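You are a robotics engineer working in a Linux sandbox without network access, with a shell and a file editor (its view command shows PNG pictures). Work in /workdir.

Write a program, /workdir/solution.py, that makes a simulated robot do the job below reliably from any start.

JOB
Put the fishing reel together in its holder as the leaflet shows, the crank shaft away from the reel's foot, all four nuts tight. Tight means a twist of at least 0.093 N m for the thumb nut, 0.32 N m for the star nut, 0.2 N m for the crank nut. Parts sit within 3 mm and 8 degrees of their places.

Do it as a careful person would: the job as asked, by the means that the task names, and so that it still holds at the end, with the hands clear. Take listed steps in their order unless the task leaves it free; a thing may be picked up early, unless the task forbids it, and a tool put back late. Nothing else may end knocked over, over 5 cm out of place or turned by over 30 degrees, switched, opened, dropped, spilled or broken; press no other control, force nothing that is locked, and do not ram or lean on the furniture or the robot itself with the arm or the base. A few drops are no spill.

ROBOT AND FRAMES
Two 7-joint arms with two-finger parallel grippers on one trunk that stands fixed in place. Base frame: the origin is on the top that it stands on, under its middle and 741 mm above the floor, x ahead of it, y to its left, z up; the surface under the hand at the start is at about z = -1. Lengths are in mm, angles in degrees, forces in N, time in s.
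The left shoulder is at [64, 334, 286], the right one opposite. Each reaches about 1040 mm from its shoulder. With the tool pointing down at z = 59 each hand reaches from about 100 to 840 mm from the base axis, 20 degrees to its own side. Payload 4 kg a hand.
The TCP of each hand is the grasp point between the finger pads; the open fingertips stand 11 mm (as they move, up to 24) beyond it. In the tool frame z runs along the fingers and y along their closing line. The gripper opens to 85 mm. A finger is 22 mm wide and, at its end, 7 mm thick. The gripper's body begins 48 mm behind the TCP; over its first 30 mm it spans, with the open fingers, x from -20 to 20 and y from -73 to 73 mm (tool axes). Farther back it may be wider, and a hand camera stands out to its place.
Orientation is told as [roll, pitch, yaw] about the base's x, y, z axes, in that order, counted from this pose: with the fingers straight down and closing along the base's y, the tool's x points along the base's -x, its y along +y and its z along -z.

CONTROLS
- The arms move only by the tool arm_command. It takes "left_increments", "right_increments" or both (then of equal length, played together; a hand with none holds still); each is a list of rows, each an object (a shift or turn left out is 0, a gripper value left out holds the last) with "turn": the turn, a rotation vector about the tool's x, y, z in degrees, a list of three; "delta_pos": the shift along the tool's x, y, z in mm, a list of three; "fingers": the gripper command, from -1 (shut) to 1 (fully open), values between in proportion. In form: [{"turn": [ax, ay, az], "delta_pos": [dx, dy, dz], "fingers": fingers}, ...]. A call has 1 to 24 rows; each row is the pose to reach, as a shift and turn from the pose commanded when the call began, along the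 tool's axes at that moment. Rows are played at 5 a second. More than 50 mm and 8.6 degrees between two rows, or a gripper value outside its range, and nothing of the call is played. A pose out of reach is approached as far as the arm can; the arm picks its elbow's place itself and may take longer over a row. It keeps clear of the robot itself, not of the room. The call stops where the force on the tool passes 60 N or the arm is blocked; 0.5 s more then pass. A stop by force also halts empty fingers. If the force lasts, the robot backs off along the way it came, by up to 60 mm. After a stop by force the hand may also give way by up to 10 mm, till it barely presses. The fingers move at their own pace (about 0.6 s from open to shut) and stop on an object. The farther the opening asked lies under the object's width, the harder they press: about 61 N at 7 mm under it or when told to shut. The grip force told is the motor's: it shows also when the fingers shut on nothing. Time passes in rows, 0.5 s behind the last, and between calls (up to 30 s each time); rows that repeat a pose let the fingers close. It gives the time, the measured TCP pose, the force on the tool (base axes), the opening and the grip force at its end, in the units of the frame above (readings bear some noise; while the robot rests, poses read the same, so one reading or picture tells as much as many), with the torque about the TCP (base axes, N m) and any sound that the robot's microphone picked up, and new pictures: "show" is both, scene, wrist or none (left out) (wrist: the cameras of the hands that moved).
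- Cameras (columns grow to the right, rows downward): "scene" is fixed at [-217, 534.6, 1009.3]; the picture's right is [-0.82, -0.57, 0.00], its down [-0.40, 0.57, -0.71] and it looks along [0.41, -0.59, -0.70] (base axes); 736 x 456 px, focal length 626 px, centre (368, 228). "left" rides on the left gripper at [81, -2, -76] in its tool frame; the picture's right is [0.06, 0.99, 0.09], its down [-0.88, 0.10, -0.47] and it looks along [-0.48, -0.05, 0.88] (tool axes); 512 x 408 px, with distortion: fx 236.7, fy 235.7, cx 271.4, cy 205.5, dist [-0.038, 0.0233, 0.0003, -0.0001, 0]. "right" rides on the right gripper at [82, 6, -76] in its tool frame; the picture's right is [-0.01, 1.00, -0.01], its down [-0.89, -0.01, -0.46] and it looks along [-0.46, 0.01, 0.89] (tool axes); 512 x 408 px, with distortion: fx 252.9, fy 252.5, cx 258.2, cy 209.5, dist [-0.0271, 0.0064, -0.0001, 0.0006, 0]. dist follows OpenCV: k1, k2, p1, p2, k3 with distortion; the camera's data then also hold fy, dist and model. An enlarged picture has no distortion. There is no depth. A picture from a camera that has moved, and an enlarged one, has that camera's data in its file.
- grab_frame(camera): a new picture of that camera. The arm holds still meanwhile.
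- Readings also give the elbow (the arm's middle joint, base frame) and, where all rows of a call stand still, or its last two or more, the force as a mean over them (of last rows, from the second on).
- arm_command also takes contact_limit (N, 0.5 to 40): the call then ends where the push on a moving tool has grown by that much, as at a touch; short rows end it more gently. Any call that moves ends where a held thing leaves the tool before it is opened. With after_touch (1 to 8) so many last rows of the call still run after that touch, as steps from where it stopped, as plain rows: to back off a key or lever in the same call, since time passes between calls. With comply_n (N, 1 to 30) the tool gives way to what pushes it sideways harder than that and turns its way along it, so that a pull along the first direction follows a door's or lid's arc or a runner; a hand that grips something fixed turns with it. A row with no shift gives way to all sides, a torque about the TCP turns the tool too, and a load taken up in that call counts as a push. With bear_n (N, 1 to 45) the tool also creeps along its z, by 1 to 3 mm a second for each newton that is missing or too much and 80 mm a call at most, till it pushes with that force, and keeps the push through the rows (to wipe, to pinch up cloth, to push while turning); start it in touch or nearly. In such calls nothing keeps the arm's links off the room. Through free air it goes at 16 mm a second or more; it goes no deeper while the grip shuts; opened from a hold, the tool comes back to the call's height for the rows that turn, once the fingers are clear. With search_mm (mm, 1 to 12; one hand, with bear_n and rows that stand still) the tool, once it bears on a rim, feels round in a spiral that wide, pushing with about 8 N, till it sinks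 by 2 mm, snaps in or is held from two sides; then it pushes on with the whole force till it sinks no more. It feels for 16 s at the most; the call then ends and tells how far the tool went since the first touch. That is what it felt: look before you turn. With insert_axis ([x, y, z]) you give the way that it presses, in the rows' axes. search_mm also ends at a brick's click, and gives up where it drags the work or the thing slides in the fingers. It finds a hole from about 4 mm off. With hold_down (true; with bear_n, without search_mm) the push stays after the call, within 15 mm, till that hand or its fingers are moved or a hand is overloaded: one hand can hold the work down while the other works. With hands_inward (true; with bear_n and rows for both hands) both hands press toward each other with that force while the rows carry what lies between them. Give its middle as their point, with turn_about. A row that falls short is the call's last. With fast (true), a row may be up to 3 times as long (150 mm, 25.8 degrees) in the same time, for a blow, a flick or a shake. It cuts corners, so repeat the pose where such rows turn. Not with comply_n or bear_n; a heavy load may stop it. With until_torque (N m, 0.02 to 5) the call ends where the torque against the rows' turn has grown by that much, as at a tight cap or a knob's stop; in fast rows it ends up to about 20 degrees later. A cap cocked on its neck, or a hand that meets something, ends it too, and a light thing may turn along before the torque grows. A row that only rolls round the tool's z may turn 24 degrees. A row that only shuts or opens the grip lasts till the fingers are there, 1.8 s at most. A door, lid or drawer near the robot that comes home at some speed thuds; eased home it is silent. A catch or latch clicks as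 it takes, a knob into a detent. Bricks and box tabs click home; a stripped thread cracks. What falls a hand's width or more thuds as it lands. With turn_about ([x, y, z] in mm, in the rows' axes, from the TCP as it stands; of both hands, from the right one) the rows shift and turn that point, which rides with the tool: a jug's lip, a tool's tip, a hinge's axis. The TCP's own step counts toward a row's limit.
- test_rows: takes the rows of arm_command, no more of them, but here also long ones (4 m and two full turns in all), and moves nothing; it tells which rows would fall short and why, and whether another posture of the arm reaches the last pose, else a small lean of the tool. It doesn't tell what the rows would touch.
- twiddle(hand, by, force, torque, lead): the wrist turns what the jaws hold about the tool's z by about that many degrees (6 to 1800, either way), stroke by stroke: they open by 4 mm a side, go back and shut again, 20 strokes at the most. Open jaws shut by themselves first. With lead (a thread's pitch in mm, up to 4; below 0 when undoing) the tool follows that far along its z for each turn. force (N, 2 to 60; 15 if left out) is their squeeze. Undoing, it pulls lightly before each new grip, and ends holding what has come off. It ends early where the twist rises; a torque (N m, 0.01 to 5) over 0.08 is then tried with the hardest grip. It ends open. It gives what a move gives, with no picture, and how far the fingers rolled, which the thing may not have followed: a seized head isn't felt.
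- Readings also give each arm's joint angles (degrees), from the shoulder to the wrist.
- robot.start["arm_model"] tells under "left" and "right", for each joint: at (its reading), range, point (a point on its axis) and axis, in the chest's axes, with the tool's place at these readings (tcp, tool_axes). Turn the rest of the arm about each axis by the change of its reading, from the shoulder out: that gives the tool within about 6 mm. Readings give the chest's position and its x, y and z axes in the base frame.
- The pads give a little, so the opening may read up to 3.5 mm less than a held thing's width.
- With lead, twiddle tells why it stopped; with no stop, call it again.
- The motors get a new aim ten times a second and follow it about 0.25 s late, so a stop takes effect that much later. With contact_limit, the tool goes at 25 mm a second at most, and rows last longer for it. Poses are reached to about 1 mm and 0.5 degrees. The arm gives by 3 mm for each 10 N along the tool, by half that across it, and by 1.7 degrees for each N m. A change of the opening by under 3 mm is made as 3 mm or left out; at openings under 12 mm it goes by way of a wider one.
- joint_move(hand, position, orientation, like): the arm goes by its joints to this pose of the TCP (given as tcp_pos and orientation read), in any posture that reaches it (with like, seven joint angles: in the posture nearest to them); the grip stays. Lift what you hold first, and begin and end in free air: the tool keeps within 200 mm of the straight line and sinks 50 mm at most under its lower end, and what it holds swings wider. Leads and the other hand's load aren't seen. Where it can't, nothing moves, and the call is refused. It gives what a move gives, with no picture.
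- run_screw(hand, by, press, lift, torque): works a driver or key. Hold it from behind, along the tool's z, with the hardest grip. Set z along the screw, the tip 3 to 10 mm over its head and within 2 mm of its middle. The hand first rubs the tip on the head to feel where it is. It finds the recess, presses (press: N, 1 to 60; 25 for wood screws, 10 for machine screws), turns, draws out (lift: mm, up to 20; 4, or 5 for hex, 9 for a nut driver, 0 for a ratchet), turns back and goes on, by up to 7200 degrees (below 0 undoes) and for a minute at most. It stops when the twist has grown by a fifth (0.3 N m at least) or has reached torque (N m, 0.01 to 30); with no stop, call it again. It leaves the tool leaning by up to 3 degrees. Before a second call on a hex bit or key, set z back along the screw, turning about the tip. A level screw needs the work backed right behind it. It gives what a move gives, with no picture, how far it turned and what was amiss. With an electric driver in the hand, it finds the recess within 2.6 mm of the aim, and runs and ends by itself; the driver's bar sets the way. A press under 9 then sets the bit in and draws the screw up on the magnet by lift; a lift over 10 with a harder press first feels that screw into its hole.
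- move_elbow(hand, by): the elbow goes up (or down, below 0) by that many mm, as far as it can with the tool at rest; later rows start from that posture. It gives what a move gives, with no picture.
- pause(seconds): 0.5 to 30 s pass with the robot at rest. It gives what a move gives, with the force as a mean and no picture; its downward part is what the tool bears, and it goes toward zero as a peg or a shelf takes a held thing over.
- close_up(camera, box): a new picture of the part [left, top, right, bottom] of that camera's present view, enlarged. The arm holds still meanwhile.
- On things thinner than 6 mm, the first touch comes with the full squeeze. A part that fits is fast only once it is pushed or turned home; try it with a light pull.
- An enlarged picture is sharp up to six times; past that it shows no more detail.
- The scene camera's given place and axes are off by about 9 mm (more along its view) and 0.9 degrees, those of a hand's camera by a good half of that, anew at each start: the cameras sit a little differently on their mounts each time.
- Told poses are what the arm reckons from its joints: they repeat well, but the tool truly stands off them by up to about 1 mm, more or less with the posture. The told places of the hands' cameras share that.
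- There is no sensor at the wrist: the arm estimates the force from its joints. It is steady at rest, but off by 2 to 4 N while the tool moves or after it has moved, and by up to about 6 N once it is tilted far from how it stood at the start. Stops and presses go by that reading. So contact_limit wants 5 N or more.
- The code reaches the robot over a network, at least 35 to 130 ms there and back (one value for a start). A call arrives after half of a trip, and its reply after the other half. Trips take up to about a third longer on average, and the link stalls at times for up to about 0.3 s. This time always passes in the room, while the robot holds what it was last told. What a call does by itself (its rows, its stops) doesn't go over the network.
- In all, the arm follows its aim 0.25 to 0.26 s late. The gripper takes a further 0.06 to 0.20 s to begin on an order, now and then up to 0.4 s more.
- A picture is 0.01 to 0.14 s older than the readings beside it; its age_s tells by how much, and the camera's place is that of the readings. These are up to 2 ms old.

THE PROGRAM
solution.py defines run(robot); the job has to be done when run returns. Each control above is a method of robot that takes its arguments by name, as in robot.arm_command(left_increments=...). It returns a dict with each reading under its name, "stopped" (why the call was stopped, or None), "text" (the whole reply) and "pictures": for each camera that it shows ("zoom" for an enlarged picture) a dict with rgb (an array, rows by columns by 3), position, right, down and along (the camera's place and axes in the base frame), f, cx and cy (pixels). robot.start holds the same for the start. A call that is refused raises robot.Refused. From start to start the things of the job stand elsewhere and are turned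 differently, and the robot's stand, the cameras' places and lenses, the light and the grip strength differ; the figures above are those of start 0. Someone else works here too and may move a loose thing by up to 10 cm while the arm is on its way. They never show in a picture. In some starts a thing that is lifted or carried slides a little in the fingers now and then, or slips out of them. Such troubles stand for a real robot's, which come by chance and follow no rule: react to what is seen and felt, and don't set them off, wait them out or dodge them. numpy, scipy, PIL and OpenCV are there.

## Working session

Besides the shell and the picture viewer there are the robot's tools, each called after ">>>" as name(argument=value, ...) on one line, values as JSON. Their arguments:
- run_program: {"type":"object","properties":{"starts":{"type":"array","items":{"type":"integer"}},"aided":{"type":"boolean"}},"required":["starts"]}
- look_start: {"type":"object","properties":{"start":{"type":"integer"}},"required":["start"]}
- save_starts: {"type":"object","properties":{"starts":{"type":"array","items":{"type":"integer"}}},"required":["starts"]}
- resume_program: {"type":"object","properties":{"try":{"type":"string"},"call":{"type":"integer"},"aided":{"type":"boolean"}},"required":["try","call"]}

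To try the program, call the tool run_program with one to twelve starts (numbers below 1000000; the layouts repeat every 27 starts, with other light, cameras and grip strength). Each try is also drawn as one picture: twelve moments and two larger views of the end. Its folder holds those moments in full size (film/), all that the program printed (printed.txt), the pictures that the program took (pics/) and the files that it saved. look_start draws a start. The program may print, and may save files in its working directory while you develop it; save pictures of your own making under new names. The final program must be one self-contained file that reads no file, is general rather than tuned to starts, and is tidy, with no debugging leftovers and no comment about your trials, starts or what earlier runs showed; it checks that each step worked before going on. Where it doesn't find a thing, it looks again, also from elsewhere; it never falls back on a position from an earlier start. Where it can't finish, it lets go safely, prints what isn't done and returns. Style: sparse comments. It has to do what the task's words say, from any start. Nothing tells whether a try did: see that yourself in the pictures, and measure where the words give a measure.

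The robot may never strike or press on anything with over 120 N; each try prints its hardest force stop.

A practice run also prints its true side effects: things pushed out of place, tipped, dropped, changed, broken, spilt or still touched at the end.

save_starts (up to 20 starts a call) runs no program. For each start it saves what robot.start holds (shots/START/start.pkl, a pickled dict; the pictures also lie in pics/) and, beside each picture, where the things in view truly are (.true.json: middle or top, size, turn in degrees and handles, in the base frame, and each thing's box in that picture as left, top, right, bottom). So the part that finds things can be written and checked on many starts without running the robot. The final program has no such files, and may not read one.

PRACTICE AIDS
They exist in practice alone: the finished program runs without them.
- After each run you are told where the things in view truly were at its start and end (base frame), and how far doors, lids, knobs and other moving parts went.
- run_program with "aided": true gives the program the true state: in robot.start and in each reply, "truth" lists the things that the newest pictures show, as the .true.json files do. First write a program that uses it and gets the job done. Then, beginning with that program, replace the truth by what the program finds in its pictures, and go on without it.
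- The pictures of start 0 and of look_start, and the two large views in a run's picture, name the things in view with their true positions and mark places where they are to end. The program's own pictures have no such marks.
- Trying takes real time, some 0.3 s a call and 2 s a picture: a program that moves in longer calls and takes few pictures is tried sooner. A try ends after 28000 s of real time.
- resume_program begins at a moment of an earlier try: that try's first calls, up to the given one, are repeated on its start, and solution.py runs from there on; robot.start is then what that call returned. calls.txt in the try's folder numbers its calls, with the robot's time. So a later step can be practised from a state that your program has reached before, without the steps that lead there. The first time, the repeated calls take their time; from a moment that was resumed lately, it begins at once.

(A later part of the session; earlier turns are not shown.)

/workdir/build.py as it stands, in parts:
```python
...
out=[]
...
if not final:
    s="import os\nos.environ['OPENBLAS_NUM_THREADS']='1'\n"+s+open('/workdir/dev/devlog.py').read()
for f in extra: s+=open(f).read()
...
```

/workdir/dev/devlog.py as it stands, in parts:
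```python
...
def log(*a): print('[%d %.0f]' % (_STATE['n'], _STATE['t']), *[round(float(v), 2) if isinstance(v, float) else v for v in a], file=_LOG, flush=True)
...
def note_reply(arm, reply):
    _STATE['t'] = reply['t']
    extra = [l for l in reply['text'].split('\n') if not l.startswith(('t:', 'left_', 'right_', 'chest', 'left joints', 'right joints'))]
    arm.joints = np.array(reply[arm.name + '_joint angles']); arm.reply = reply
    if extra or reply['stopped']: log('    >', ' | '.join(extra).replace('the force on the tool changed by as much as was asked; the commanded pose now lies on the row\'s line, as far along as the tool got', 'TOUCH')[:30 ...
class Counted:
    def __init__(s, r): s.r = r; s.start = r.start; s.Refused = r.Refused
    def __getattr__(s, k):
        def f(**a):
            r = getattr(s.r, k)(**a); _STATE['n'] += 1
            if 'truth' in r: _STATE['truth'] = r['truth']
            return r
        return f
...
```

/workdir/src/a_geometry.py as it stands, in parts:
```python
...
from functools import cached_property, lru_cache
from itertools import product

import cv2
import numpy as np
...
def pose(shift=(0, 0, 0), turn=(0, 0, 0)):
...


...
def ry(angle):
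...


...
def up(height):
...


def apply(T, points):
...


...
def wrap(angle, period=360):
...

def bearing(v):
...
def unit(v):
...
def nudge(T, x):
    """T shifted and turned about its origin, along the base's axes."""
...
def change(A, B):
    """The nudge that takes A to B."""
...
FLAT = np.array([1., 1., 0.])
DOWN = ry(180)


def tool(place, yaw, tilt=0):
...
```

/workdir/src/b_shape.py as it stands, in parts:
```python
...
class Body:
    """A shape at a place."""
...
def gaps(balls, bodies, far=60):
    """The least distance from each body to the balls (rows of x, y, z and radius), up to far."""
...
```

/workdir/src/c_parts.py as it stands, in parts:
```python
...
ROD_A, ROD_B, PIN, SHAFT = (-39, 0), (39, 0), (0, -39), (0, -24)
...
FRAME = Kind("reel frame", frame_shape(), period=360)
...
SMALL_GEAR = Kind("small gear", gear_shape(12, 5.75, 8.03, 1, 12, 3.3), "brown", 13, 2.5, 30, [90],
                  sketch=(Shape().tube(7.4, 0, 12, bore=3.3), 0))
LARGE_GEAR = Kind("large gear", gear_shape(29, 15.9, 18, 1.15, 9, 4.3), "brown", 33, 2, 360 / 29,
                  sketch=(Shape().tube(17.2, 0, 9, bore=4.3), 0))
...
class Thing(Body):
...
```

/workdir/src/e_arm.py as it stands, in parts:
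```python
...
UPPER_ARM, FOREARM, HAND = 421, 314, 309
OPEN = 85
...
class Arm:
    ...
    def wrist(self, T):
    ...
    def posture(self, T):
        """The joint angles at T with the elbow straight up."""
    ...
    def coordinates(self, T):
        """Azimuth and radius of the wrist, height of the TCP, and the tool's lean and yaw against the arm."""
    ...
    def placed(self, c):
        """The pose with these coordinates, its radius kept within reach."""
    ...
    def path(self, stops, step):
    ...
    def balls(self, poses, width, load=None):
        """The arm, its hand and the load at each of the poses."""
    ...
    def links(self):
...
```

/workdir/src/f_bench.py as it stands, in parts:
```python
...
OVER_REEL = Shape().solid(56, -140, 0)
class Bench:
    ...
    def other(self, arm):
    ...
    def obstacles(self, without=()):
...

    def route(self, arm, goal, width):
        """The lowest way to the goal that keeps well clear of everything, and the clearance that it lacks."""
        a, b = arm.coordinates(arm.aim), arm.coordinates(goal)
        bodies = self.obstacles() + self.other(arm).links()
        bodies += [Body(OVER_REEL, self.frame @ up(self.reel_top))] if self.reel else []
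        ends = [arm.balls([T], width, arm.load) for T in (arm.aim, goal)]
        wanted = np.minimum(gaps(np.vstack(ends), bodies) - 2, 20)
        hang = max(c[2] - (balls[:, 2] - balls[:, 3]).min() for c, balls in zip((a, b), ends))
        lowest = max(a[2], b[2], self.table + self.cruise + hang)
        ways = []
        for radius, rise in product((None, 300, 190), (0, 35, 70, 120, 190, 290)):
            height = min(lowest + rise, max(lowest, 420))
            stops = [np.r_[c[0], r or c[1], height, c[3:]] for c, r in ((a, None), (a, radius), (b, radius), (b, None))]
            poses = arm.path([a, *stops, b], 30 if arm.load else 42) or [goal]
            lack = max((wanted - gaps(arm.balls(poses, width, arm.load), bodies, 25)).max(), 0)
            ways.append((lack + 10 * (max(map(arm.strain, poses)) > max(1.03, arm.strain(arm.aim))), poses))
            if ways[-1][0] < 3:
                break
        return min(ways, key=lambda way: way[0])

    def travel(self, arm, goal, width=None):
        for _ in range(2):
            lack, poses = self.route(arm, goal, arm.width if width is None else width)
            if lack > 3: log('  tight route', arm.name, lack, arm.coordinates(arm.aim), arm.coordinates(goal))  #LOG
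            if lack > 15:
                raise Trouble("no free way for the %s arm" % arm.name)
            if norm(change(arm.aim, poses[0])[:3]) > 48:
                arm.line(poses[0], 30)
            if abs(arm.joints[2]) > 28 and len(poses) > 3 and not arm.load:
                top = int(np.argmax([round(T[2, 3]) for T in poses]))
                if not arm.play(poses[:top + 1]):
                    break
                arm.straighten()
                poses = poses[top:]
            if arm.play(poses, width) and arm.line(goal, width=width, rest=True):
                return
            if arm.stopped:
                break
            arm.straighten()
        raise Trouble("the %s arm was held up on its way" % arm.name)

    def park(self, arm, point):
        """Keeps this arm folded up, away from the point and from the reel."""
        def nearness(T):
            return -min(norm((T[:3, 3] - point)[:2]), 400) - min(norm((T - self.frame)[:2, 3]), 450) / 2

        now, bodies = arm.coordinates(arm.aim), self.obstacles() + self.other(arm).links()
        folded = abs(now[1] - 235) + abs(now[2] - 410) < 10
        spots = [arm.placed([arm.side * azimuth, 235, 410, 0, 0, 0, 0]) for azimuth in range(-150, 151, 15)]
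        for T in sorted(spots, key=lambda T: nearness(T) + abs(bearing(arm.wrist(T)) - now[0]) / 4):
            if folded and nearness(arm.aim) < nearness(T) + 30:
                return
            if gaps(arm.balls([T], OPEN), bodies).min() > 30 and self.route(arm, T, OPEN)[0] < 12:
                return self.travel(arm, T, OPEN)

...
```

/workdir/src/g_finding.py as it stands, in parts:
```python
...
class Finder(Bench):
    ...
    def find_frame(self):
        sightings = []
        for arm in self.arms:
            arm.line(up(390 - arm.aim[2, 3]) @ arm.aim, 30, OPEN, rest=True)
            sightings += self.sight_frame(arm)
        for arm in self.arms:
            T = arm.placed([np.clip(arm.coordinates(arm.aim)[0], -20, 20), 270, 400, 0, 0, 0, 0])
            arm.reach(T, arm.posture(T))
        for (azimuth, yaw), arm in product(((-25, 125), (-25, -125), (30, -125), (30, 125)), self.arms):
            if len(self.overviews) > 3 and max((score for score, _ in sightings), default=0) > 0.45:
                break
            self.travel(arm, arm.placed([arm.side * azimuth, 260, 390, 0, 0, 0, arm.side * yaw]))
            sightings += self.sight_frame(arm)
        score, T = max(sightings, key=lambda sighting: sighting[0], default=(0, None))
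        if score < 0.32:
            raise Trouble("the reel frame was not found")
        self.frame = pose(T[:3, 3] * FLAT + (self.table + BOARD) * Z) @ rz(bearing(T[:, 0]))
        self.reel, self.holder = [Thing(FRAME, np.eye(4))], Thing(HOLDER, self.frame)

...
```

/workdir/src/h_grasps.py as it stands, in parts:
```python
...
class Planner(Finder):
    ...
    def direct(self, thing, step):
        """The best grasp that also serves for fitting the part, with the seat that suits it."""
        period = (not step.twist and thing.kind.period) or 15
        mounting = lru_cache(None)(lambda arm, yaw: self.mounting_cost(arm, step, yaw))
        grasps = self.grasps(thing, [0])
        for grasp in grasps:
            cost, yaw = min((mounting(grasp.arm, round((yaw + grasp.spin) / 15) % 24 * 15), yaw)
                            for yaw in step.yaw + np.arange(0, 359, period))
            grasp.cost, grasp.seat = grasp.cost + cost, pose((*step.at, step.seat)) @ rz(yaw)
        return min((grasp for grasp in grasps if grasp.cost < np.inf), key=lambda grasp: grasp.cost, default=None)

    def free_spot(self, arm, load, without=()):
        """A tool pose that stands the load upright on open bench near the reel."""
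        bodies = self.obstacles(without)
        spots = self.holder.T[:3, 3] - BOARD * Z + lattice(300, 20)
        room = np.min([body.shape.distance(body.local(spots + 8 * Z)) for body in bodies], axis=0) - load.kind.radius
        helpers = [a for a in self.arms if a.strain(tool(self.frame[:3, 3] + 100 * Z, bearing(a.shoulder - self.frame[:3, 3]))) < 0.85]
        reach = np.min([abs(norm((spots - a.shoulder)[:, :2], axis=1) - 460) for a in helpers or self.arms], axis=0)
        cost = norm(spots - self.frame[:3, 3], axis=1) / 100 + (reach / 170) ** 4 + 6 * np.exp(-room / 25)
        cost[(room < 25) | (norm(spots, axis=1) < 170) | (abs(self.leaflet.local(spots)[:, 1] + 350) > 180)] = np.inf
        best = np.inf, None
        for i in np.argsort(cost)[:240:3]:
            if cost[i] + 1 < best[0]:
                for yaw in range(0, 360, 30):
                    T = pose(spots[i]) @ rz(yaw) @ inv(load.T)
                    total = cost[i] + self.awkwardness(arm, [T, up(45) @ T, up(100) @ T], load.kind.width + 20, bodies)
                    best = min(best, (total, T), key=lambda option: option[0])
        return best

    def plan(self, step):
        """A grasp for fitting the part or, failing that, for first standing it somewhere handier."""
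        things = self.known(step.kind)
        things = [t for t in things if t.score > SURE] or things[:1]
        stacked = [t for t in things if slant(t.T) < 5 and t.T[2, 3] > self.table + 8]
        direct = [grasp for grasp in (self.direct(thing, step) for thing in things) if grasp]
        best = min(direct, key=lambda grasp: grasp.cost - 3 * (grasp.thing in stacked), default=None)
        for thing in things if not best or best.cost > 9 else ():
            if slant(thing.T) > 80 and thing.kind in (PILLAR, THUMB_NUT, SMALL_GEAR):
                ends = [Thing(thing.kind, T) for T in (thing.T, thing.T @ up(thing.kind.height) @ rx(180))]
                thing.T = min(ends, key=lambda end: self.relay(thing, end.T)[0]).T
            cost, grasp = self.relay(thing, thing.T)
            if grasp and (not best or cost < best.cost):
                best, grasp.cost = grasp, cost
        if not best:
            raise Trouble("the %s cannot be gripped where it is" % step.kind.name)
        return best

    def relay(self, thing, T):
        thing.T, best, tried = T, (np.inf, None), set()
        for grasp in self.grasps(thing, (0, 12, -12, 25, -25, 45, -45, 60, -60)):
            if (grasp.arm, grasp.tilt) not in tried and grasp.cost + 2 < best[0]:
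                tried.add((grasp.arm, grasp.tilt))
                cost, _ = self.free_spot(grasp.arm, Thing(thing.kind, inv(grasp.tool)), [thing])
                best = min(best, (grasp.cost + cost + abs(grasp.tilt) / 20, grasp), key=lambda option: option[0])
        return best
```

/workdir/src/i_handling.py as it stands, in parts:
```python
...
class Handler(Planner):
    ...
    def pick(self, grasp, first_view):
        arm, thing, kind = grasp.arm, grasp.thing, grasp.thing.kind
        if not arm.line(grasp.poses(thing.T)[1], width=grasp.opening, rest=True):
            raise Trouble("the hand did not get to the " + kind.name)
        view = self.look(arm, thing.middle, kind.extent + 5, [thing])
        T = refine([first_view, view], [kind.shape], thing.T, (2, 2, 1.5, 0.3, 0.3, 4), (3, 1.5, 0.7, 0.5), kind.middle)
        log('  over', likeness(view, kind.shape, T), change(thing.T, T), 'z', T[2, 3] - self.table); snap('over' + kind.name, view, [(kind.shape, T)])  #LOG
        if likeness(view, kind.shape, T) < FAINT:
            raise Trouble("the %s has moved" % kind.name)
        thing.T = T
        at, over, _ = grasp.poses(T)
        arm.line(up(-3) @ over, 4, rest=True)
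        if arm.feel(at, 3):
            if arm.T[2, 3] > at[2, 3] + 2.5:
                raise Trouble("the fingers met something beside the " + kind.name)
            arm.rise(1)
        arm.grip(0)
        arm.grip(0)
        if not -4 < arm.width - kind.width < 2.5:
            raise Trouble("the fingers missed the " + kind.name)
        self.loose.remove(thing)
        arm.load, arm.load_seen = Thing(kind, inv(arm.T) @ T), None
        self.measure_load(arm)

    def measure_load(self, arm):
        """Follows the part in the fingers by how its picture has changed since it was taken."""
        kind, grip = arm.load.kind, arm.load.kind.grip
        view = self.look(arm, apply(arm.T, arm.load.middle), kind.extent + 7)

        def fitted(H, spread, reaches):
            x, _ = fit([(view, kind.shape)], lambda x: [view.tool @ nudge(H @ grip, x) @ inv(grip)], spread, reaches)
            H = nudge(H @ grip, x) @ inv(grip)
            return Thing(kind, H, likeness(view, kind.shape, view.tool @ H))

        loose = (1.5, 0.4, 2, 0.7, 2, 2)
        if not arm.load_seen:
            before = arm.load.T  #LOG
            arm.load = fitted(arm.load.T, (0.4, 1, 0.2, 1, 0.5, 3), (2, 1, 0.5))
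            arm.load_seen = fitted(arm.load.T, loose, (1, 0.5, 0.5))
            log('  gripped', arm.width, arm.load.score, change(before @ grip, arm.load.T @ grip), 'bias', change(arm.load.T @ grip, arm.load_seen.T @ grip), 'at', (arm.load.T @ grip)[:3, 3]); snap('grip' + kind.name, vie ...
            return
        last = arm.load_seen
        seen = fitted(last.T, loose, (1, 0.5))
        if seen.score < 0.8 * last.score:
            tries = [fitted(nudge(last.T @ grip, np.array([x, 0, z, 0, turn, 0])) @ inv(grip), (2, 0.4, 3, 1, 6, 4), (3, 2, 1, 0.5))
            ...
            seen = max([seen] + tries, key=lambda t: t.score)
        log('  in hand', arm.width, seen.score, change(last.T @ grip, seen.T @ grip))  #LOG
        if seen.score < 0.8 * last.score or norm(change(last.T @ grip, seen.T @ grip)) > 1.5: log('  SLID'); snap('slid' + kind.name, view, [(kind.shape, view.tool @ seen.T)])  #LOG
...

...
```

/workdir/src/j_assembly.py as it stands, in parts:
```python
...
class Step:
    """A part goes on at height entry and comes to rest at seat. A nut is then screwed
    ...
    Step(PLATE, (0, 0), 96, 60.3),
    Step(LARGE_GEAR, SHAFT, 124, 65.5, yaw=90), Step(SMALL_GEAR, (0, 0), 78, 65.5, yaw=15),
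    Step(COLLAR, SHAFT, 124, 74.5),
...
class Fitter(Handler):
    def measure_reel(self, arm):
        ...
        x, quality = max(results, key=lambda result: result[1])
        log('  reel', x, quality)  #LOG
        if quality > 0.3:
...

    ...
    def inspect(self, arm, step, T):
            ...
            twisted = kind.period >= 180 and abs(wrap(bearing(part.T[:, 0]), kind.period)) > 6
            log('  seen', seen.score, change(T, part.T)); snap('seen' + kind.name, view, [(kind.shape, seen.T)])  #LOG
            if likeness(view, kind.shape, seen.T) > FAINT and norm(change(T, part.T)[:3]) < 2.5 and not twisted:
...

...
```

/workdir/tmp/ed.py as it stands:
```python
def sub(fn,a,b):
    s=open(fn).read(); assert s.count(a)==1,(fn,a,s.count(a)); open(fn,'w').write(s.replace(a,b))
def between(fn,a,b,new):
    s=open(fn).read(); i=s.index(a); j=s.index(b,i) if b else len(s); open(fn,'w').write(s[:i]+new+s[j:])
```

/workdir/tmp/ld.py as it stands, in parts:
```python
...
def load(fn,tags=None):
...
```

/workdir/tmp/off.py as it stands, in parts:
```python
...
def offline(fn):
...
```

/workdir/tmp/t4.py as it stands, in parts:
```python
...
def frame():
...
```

```bash
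cd /workdir; cat > tmp/e1.py <<'E'
from ed import *
f='/workdir/src/f_bench.py'
between(f,'    def route(','    def travel(','''    def route(self, arm, goal, width):
        """A low way to the goal that keeps well clear of everything, and the share of clearance that it lacks."""
        a, b = arm.coordinates(arm.aim), arm.coordinates(goal)
        bodies = self.obstacles() + self.other(arm).links()
        bodies += [Body(OVER_REEL, self.frame @ up(self.reel_top))] if self.reel else []
        ends = [arm.balls([T], width, arm.load) for T in (arm.aim, goal)]
        wanted = np.minimum(gaps(np.vstack(ends), bodies) - 2, 20)
        hang = max(c[2] - (balls[:, 2] - balls[:, 3]).min() for c, balls in zip((a, b), ends))
        lowest = max(a[2], b[2], self.table + self.cruise + hang)

        def way(stops):
            stops[:, 2] = stops[:, 2].clip(lowest, max(lowest, 420))
            poses = arm.path([a, *stops, b], 30 if arm.load else 42) or [goal]
            lack = (wanted - gaps(arm.balls(poses, width, arm.load), bodies, 25)) / np.maximum(wanted, 3)
            strain = max(map(arm.strain, poses)) - max(1.03, arm.strain(arm.aim))
            return norm(lack.clip(0)) + (0.5 + strain) * (strain > 0), poses, stops

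        best = (np.inf,)
        for radius, rise in product((None, 300, 190), (0, 35, 70, 120, 190, 290)):
            if best[0] > 0.15:
                stops = [np.r_[c[0], r or c[1], lowest + rise, c[3:]] for c, r in ((a, 0), (a, radius), (b, radius), (b, 0))]
                best = min(best, way(np.array(stops)), key=first)
        for shake in np.random.default_rng(0).normal(size=(80, 4, 7)) * [4, 25, 20, 0, 0, 0, 12]:
            if best[0] > 0.15:
                best = min(best, way(best[2] + shake), key=first)
        return best[:2]

''')
sub(f,"if lack > 3: log","if lack > .15: log")
sub(f,"if lack > 15:","if lack > 0.75:")
sub(f,"self.route(arm, T, OPEN)[0] < 12","self.route(arm, T, OPEN)[0] < 0.6")
sub('/workdir/src/a_geometry.py',"from itertools import product\n","from itertools import product\nfrom operator import itemgetter\n")
sub('/workdir/src/a_geometry.py',"DOWN = ry(180)\n","DOWN = ry(180)\nfirst = itemgetter(0)\n")
f='/workdir/src/h_grasps.py'
sub(f,"""        grasps = self.grasps(thing, [0])
""","""        least = min(20, *(mounting(arm, yaw) for arm in self.arms for yaw in range(0, 360, 15)))
        grasps = self.grasps(thing, [0])
""")
sub(f,"grasp.cost + cost, pose((*step.at","grasp.cost + cost - least, pose((*step.at")
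sub(f,"(not best or cost < best.cost)","(not best or cost + 3 < best.cost)")
sub(f,"(total, T), key=lambda option: option[0])","(total, T), key=first)")
sub(f,"20, grasp), key=lambda option: option[0])","20, grasp), key=first)")
sub('/workdir/src/g_finding.py',"key=lambda sighting: sighting[0]","key=first")
E
cd tmp; python3 e1.py; cat > t1.py <<'E'
from off import *
b=offline('/workdir/runs/019_start3/state_291.pkl')
for step in b.todo:
    t0=time.time(); g=b.plan(step); t1=time.time(); arm=g.arm
    at,over,hover=g.poses(g.thing.T)
    l0=b.route(arm,hover,45)[0]
    b.loose.remove(g.thing); arm.aim=arm.T=up(22)@at; arm.load=Thing(step.kind,inv(g.tool))
    goal=b.frame@up(b.reel_top+14-step.seat)@g.seat@g.tool
    t2=time.time(); l1,p=b.route(arm,goal,step.kind.width)
    print(step.kind.name,arm.name,g.spin,g.tilt,round(g.cost,1),'plan s',round(t1-t0,1),'routes',round(l0,2),round(l1,2),len(p),round(time.time()-t2,1))
    arm.load=None; arm.aim=arm.T=arm.placed([arm.side*60,235,410,0,0,0,0]); b.reel.append(Thing(step.kind,up(step.home-step.seat)@g.seat))
    w=arm.wrist(arm.T); l=np.radians(arm.posture(arm.T)[1]); arm.elbow=arm.shoulder+UPPER_ARM*(np.sin(l)*unit(w*FLAT)+np.cos(l)*Z)
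E
python3 t1.py
```

```text
bridge plate left 165 0 1.9 plan s 0.1 routes 0.07 0.0 35 0.7
large gear right 240 0 1.6 plan s 0.1 routes 0.0 0.0 20 0.0Traceback (most recent call last):
  File "/workdir/tmp/t1.py", line 8, in <module>
    goal=b.frame@up(b.reel_top+14-step.seat)@g.seat@g.tool
         ~~~~~~~~~~~~~~~~~~~~~~~~~~~~~~~~~~~^~~~~~~
ValueError: matmul: Input operand 1 does not have enough dimensions (has 0, gufunc core with signature (n?,k),(k,m?)->(n?,m?) requires 1)
```

```bash
cd /workdir; ls tmp/*.png tmp/*.jpg pics 2>/dev/null | head -80; ls runs | head -40
```

```text
tmp/a.png
tmp/leaf.png
tmp/map.png
tmp/parts0.png
tmp/parts1.png
tmp/s.png
tmp/sc0.png
tmp/sc1.png
tmp/sc2.png

pics:
003_start0
004_start0
006_start0
007_start17
007_start9
008_start36
008_start44
009_start17
010_start17
011_start17
012_start17
013_start17
014_start17
015_start19
015_start4
016_start19
017_start112
017_start115
017_start127
018_start109
018_start113
018_start119
018_start122
018_start123
018_start124
018_start129
018_start131
018_start132
019_start17
019_start3
```

View /workdir/tmp/leaf.png

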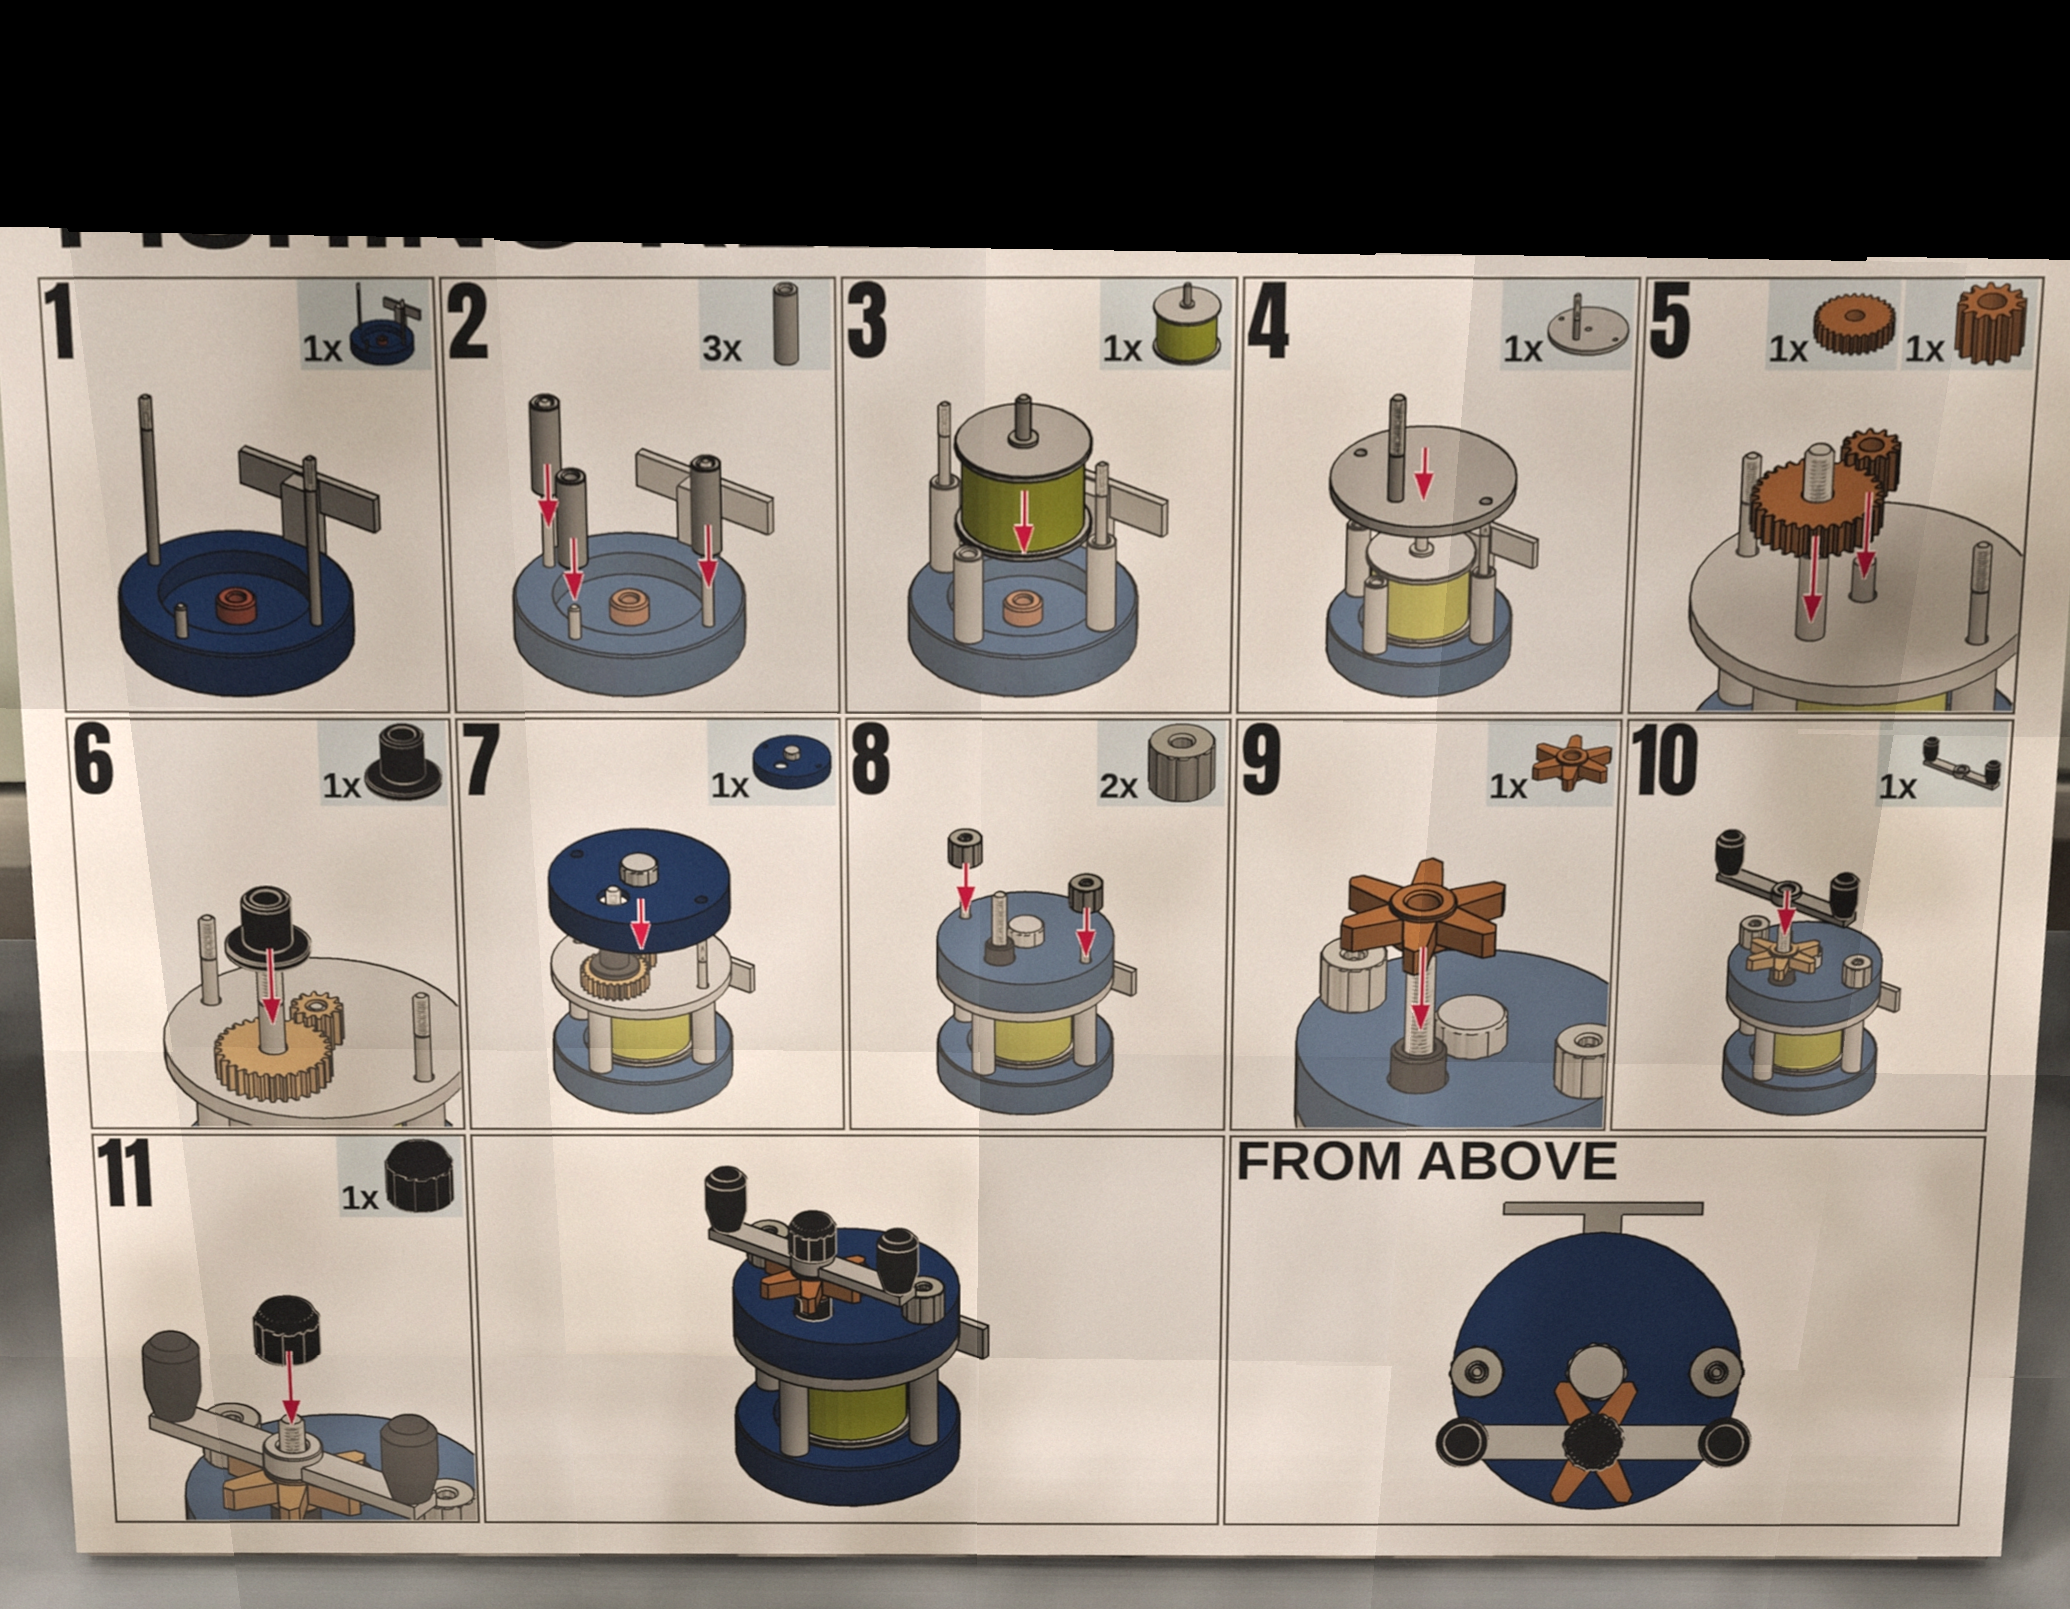

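```bash
cd /workdir/tmp; python3 - <<'E'
from ed import *
sub('/workdir/src/j_assembly.py',"Step(LARGE_GEAR, SHAFT, 124, 65.5, yaw=90), Step(SMALL_GEAR, (0, 0), 78, 65.5, yaw=15),","Step(SMALL_GEAR, (0, 0), 78, 65.5, yaw=15), Step(LARGE_GEAR, SHAFT, 124, 65.5, yaw=90),")
E
python3 t1.py
```

```text
bridge plate left 165 0 1.9 plan s 0.2 routes 0.07 0.0 35 0.8
small gear right 165 0 1.0 plan s 0.1 routes 0.04 0.0 16 0.0
large gear right 240 0 2.0 plan s 0.1 routes 0.0 0.0 20 0.0
drag collar right 195 0 1.4 plan s 0.2 routes 0.0 0.0 12 0.0
gear cover right 270 0 2.3 plan s 0.1 routes 0.0 0.0 20 0.0
thumb nut right 225 0 1.0 plan s 0.4 routes 0.0 0.0 20 0.0
thumb nut left 165 0 1.1 plan s 0.2 routes 0.0 0.0 15 0.0
star nut right 240 0 1.0 plan s 0.1 routes 0.0 0.0 19 0.0
crank right 0 0 1.4 plan s 0.1 routes 0.0 0.0 26 0.0
crank nut left 105 0 1.3 plan s 0.1 routes 0.0 0.0 25 0.0
```

```bash
cd /workdir; python3 -c "
import json,glob
f=sorted(glob.glob('shots/3/pics/*.true.json'))[0]; d=json.load(open(f)); print(str(d)[:900])"; tail -5 runs/019_start3/calls.txt | cut -c1-200; tail -2 runs/019_start3/log.txt
```

```text
{'time_s': 0.0, 'things': [{'name': 'spacer pillar', 'centre': [432.0, 293.0, 16.0], 'size': [12.0, 12.0, 40.0], 'yaw': -55.0, 'tilt': 0, 'foot_top_z': [-4.0, 36.0], 'box': [158, 42, 179, 57]}, {'name': 'spacer pillar', 'centre': [570.0, -33.0, 16.0], 'size': [12.0, 12.0, 40.0], 'yaw': 174.0, 'tilt': 0, 'foot_top_z': [-4.0, 36.0]}, {'name': 'spacer pillar', 'centre': [514.0, -125.0, 16.0], 'size': [12.0, 12.0, 40.0], 'yaw': 147.0, 'tilt': 0, 'foot_top_z': [-4.0, 36.0]}, {'name': 'line spool', 'centre': [208.0, 127.0, 31.0], 'size': [56.0, 56.0, 70.0], 'yaw': -41.0, 'tilt': 0, 'foot_top_z': [-4.0, 66.0]}, {'name': 'small gear', 'centre': [479.0, -344.0, 2.0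], 'size': [13.0, 13.0, 12.0], 'yaw': 158.0, 'tilt': 0, 'foot_top_z': [-4.0, 8.0]}, {'name': 'large gear', 'centre': [370.0, 285.0, 1.0], 'size': [33.0, 33.0, 9.0], 'yaw': -70.0, 'tilt': 0, 'foot_top_z': [-4.0, 5.0], 'box': [140, -17, 1
949 1372.2 s arm_command
950 1374.9 s joint_move
951 1380.2 s arm_command
952 1382.0 s arm_command
953 1383.2 s arm_command
[948 1369]   tight route left 4.47 [-72.11 415.93  66.6   -0.05   0.31   0.   117.51] [-120.  235.  410.    0.    0.   -0.    0.]
[953 1383] END 126.83
```

```bash
cd /workdir/tmp; python3 - <<'E'
from ed import *
f='/workdir/dev/devlog.py'
sub(f,"            if 'truth' in r: _STATE['truth'] = r['truth']\n","            if r.get('truth'): watch(r)\n")
sub(f,"s.Refused = r.Refused\n","s.Refused = r.Refused; watch(r.start, True)\n")
sub(f,"    arm.joints = np.array(reply[arm.name + '_joint angles']); arm.reply = reply\n","    _STATE[arm.name] = arm\n")
open(f,'a').write('''
_SEEN = []
_NAMES = {'pillar': 'spacer pillar', 'spool': 'line spool', 'crank': 'double crank', 'block': 'spool block'}
def watch(r, quiet=False):
    truth = r.get('truth') or []
    _STATE['truth'] = truth = truth['things'] if isinstance(truth, dict) else truth
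    hands = [a.T[:3, 3] for a in (_STATE.get('left'), _STATE.get('right')) if a is not None and getattr(a, 'load', None)]
    for t in truth:
        if 'centre' not in t: continue
        c = np.array(t['centre'])
        if not any(n == t['name'] and norm(c - p) < 4 for n, p in _SEEN) and not any(norm(c - h) < 45 for h in hands):
            if not quiet: log('      TRUE', t['name'], c, 'yaw', t.get('yaw'), 'tilt', t.get('tilt'), 'was', [p.tolist() for n, p in _SEEN if n == t['name'] and norm(c - p) < 110][-2:])
            _SEEN.append((t['name'], c))
def truly(kind, T):
    m = apply(T, kind.middle + (np.array([0, 5, 0]) if kind is FRAME else 0))
    c = [t for t in _STATE.get('truth', []) if t['name'] == _NAMES.get(kind.name, kind.name)]
    if not c: return ''
    t = min(c, key=lambda t: norm(t['centre'] - m))
    return '| true %s yaw %.0f tilt %s' % ((t['centre'] - m).round(1), wrap(t['yaw'] - bearing(T[:, 0]), kind.period or 1e-3), t['tilt'])
''')
f='/workdir/src/i_handling.py'
sub(f,"'z', T[2, 3] - self.table)","'z', T[2, 3] - self.table, truly(kind, T))")
sub(f,"seen.score, change(last.T @ grip, seen.T @ grip))  #LOG","seen.score, change(last.T @ grip, seen.T @ grip), truly(kind, view.tool @ arm.load.T))  #LOG")
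f='/workdir/src/j_assembly.py'
sub(f,"change(T, part.T));","change(T, part.T), truly(kind, seen.T));")
sub(f,"log('  reel', x, quality)","log('  reel', x, quality, truly(FRAME, nudge(self.frame, x)))")
E
cd ..; python3 build.py
```

```text
1775 lines
```

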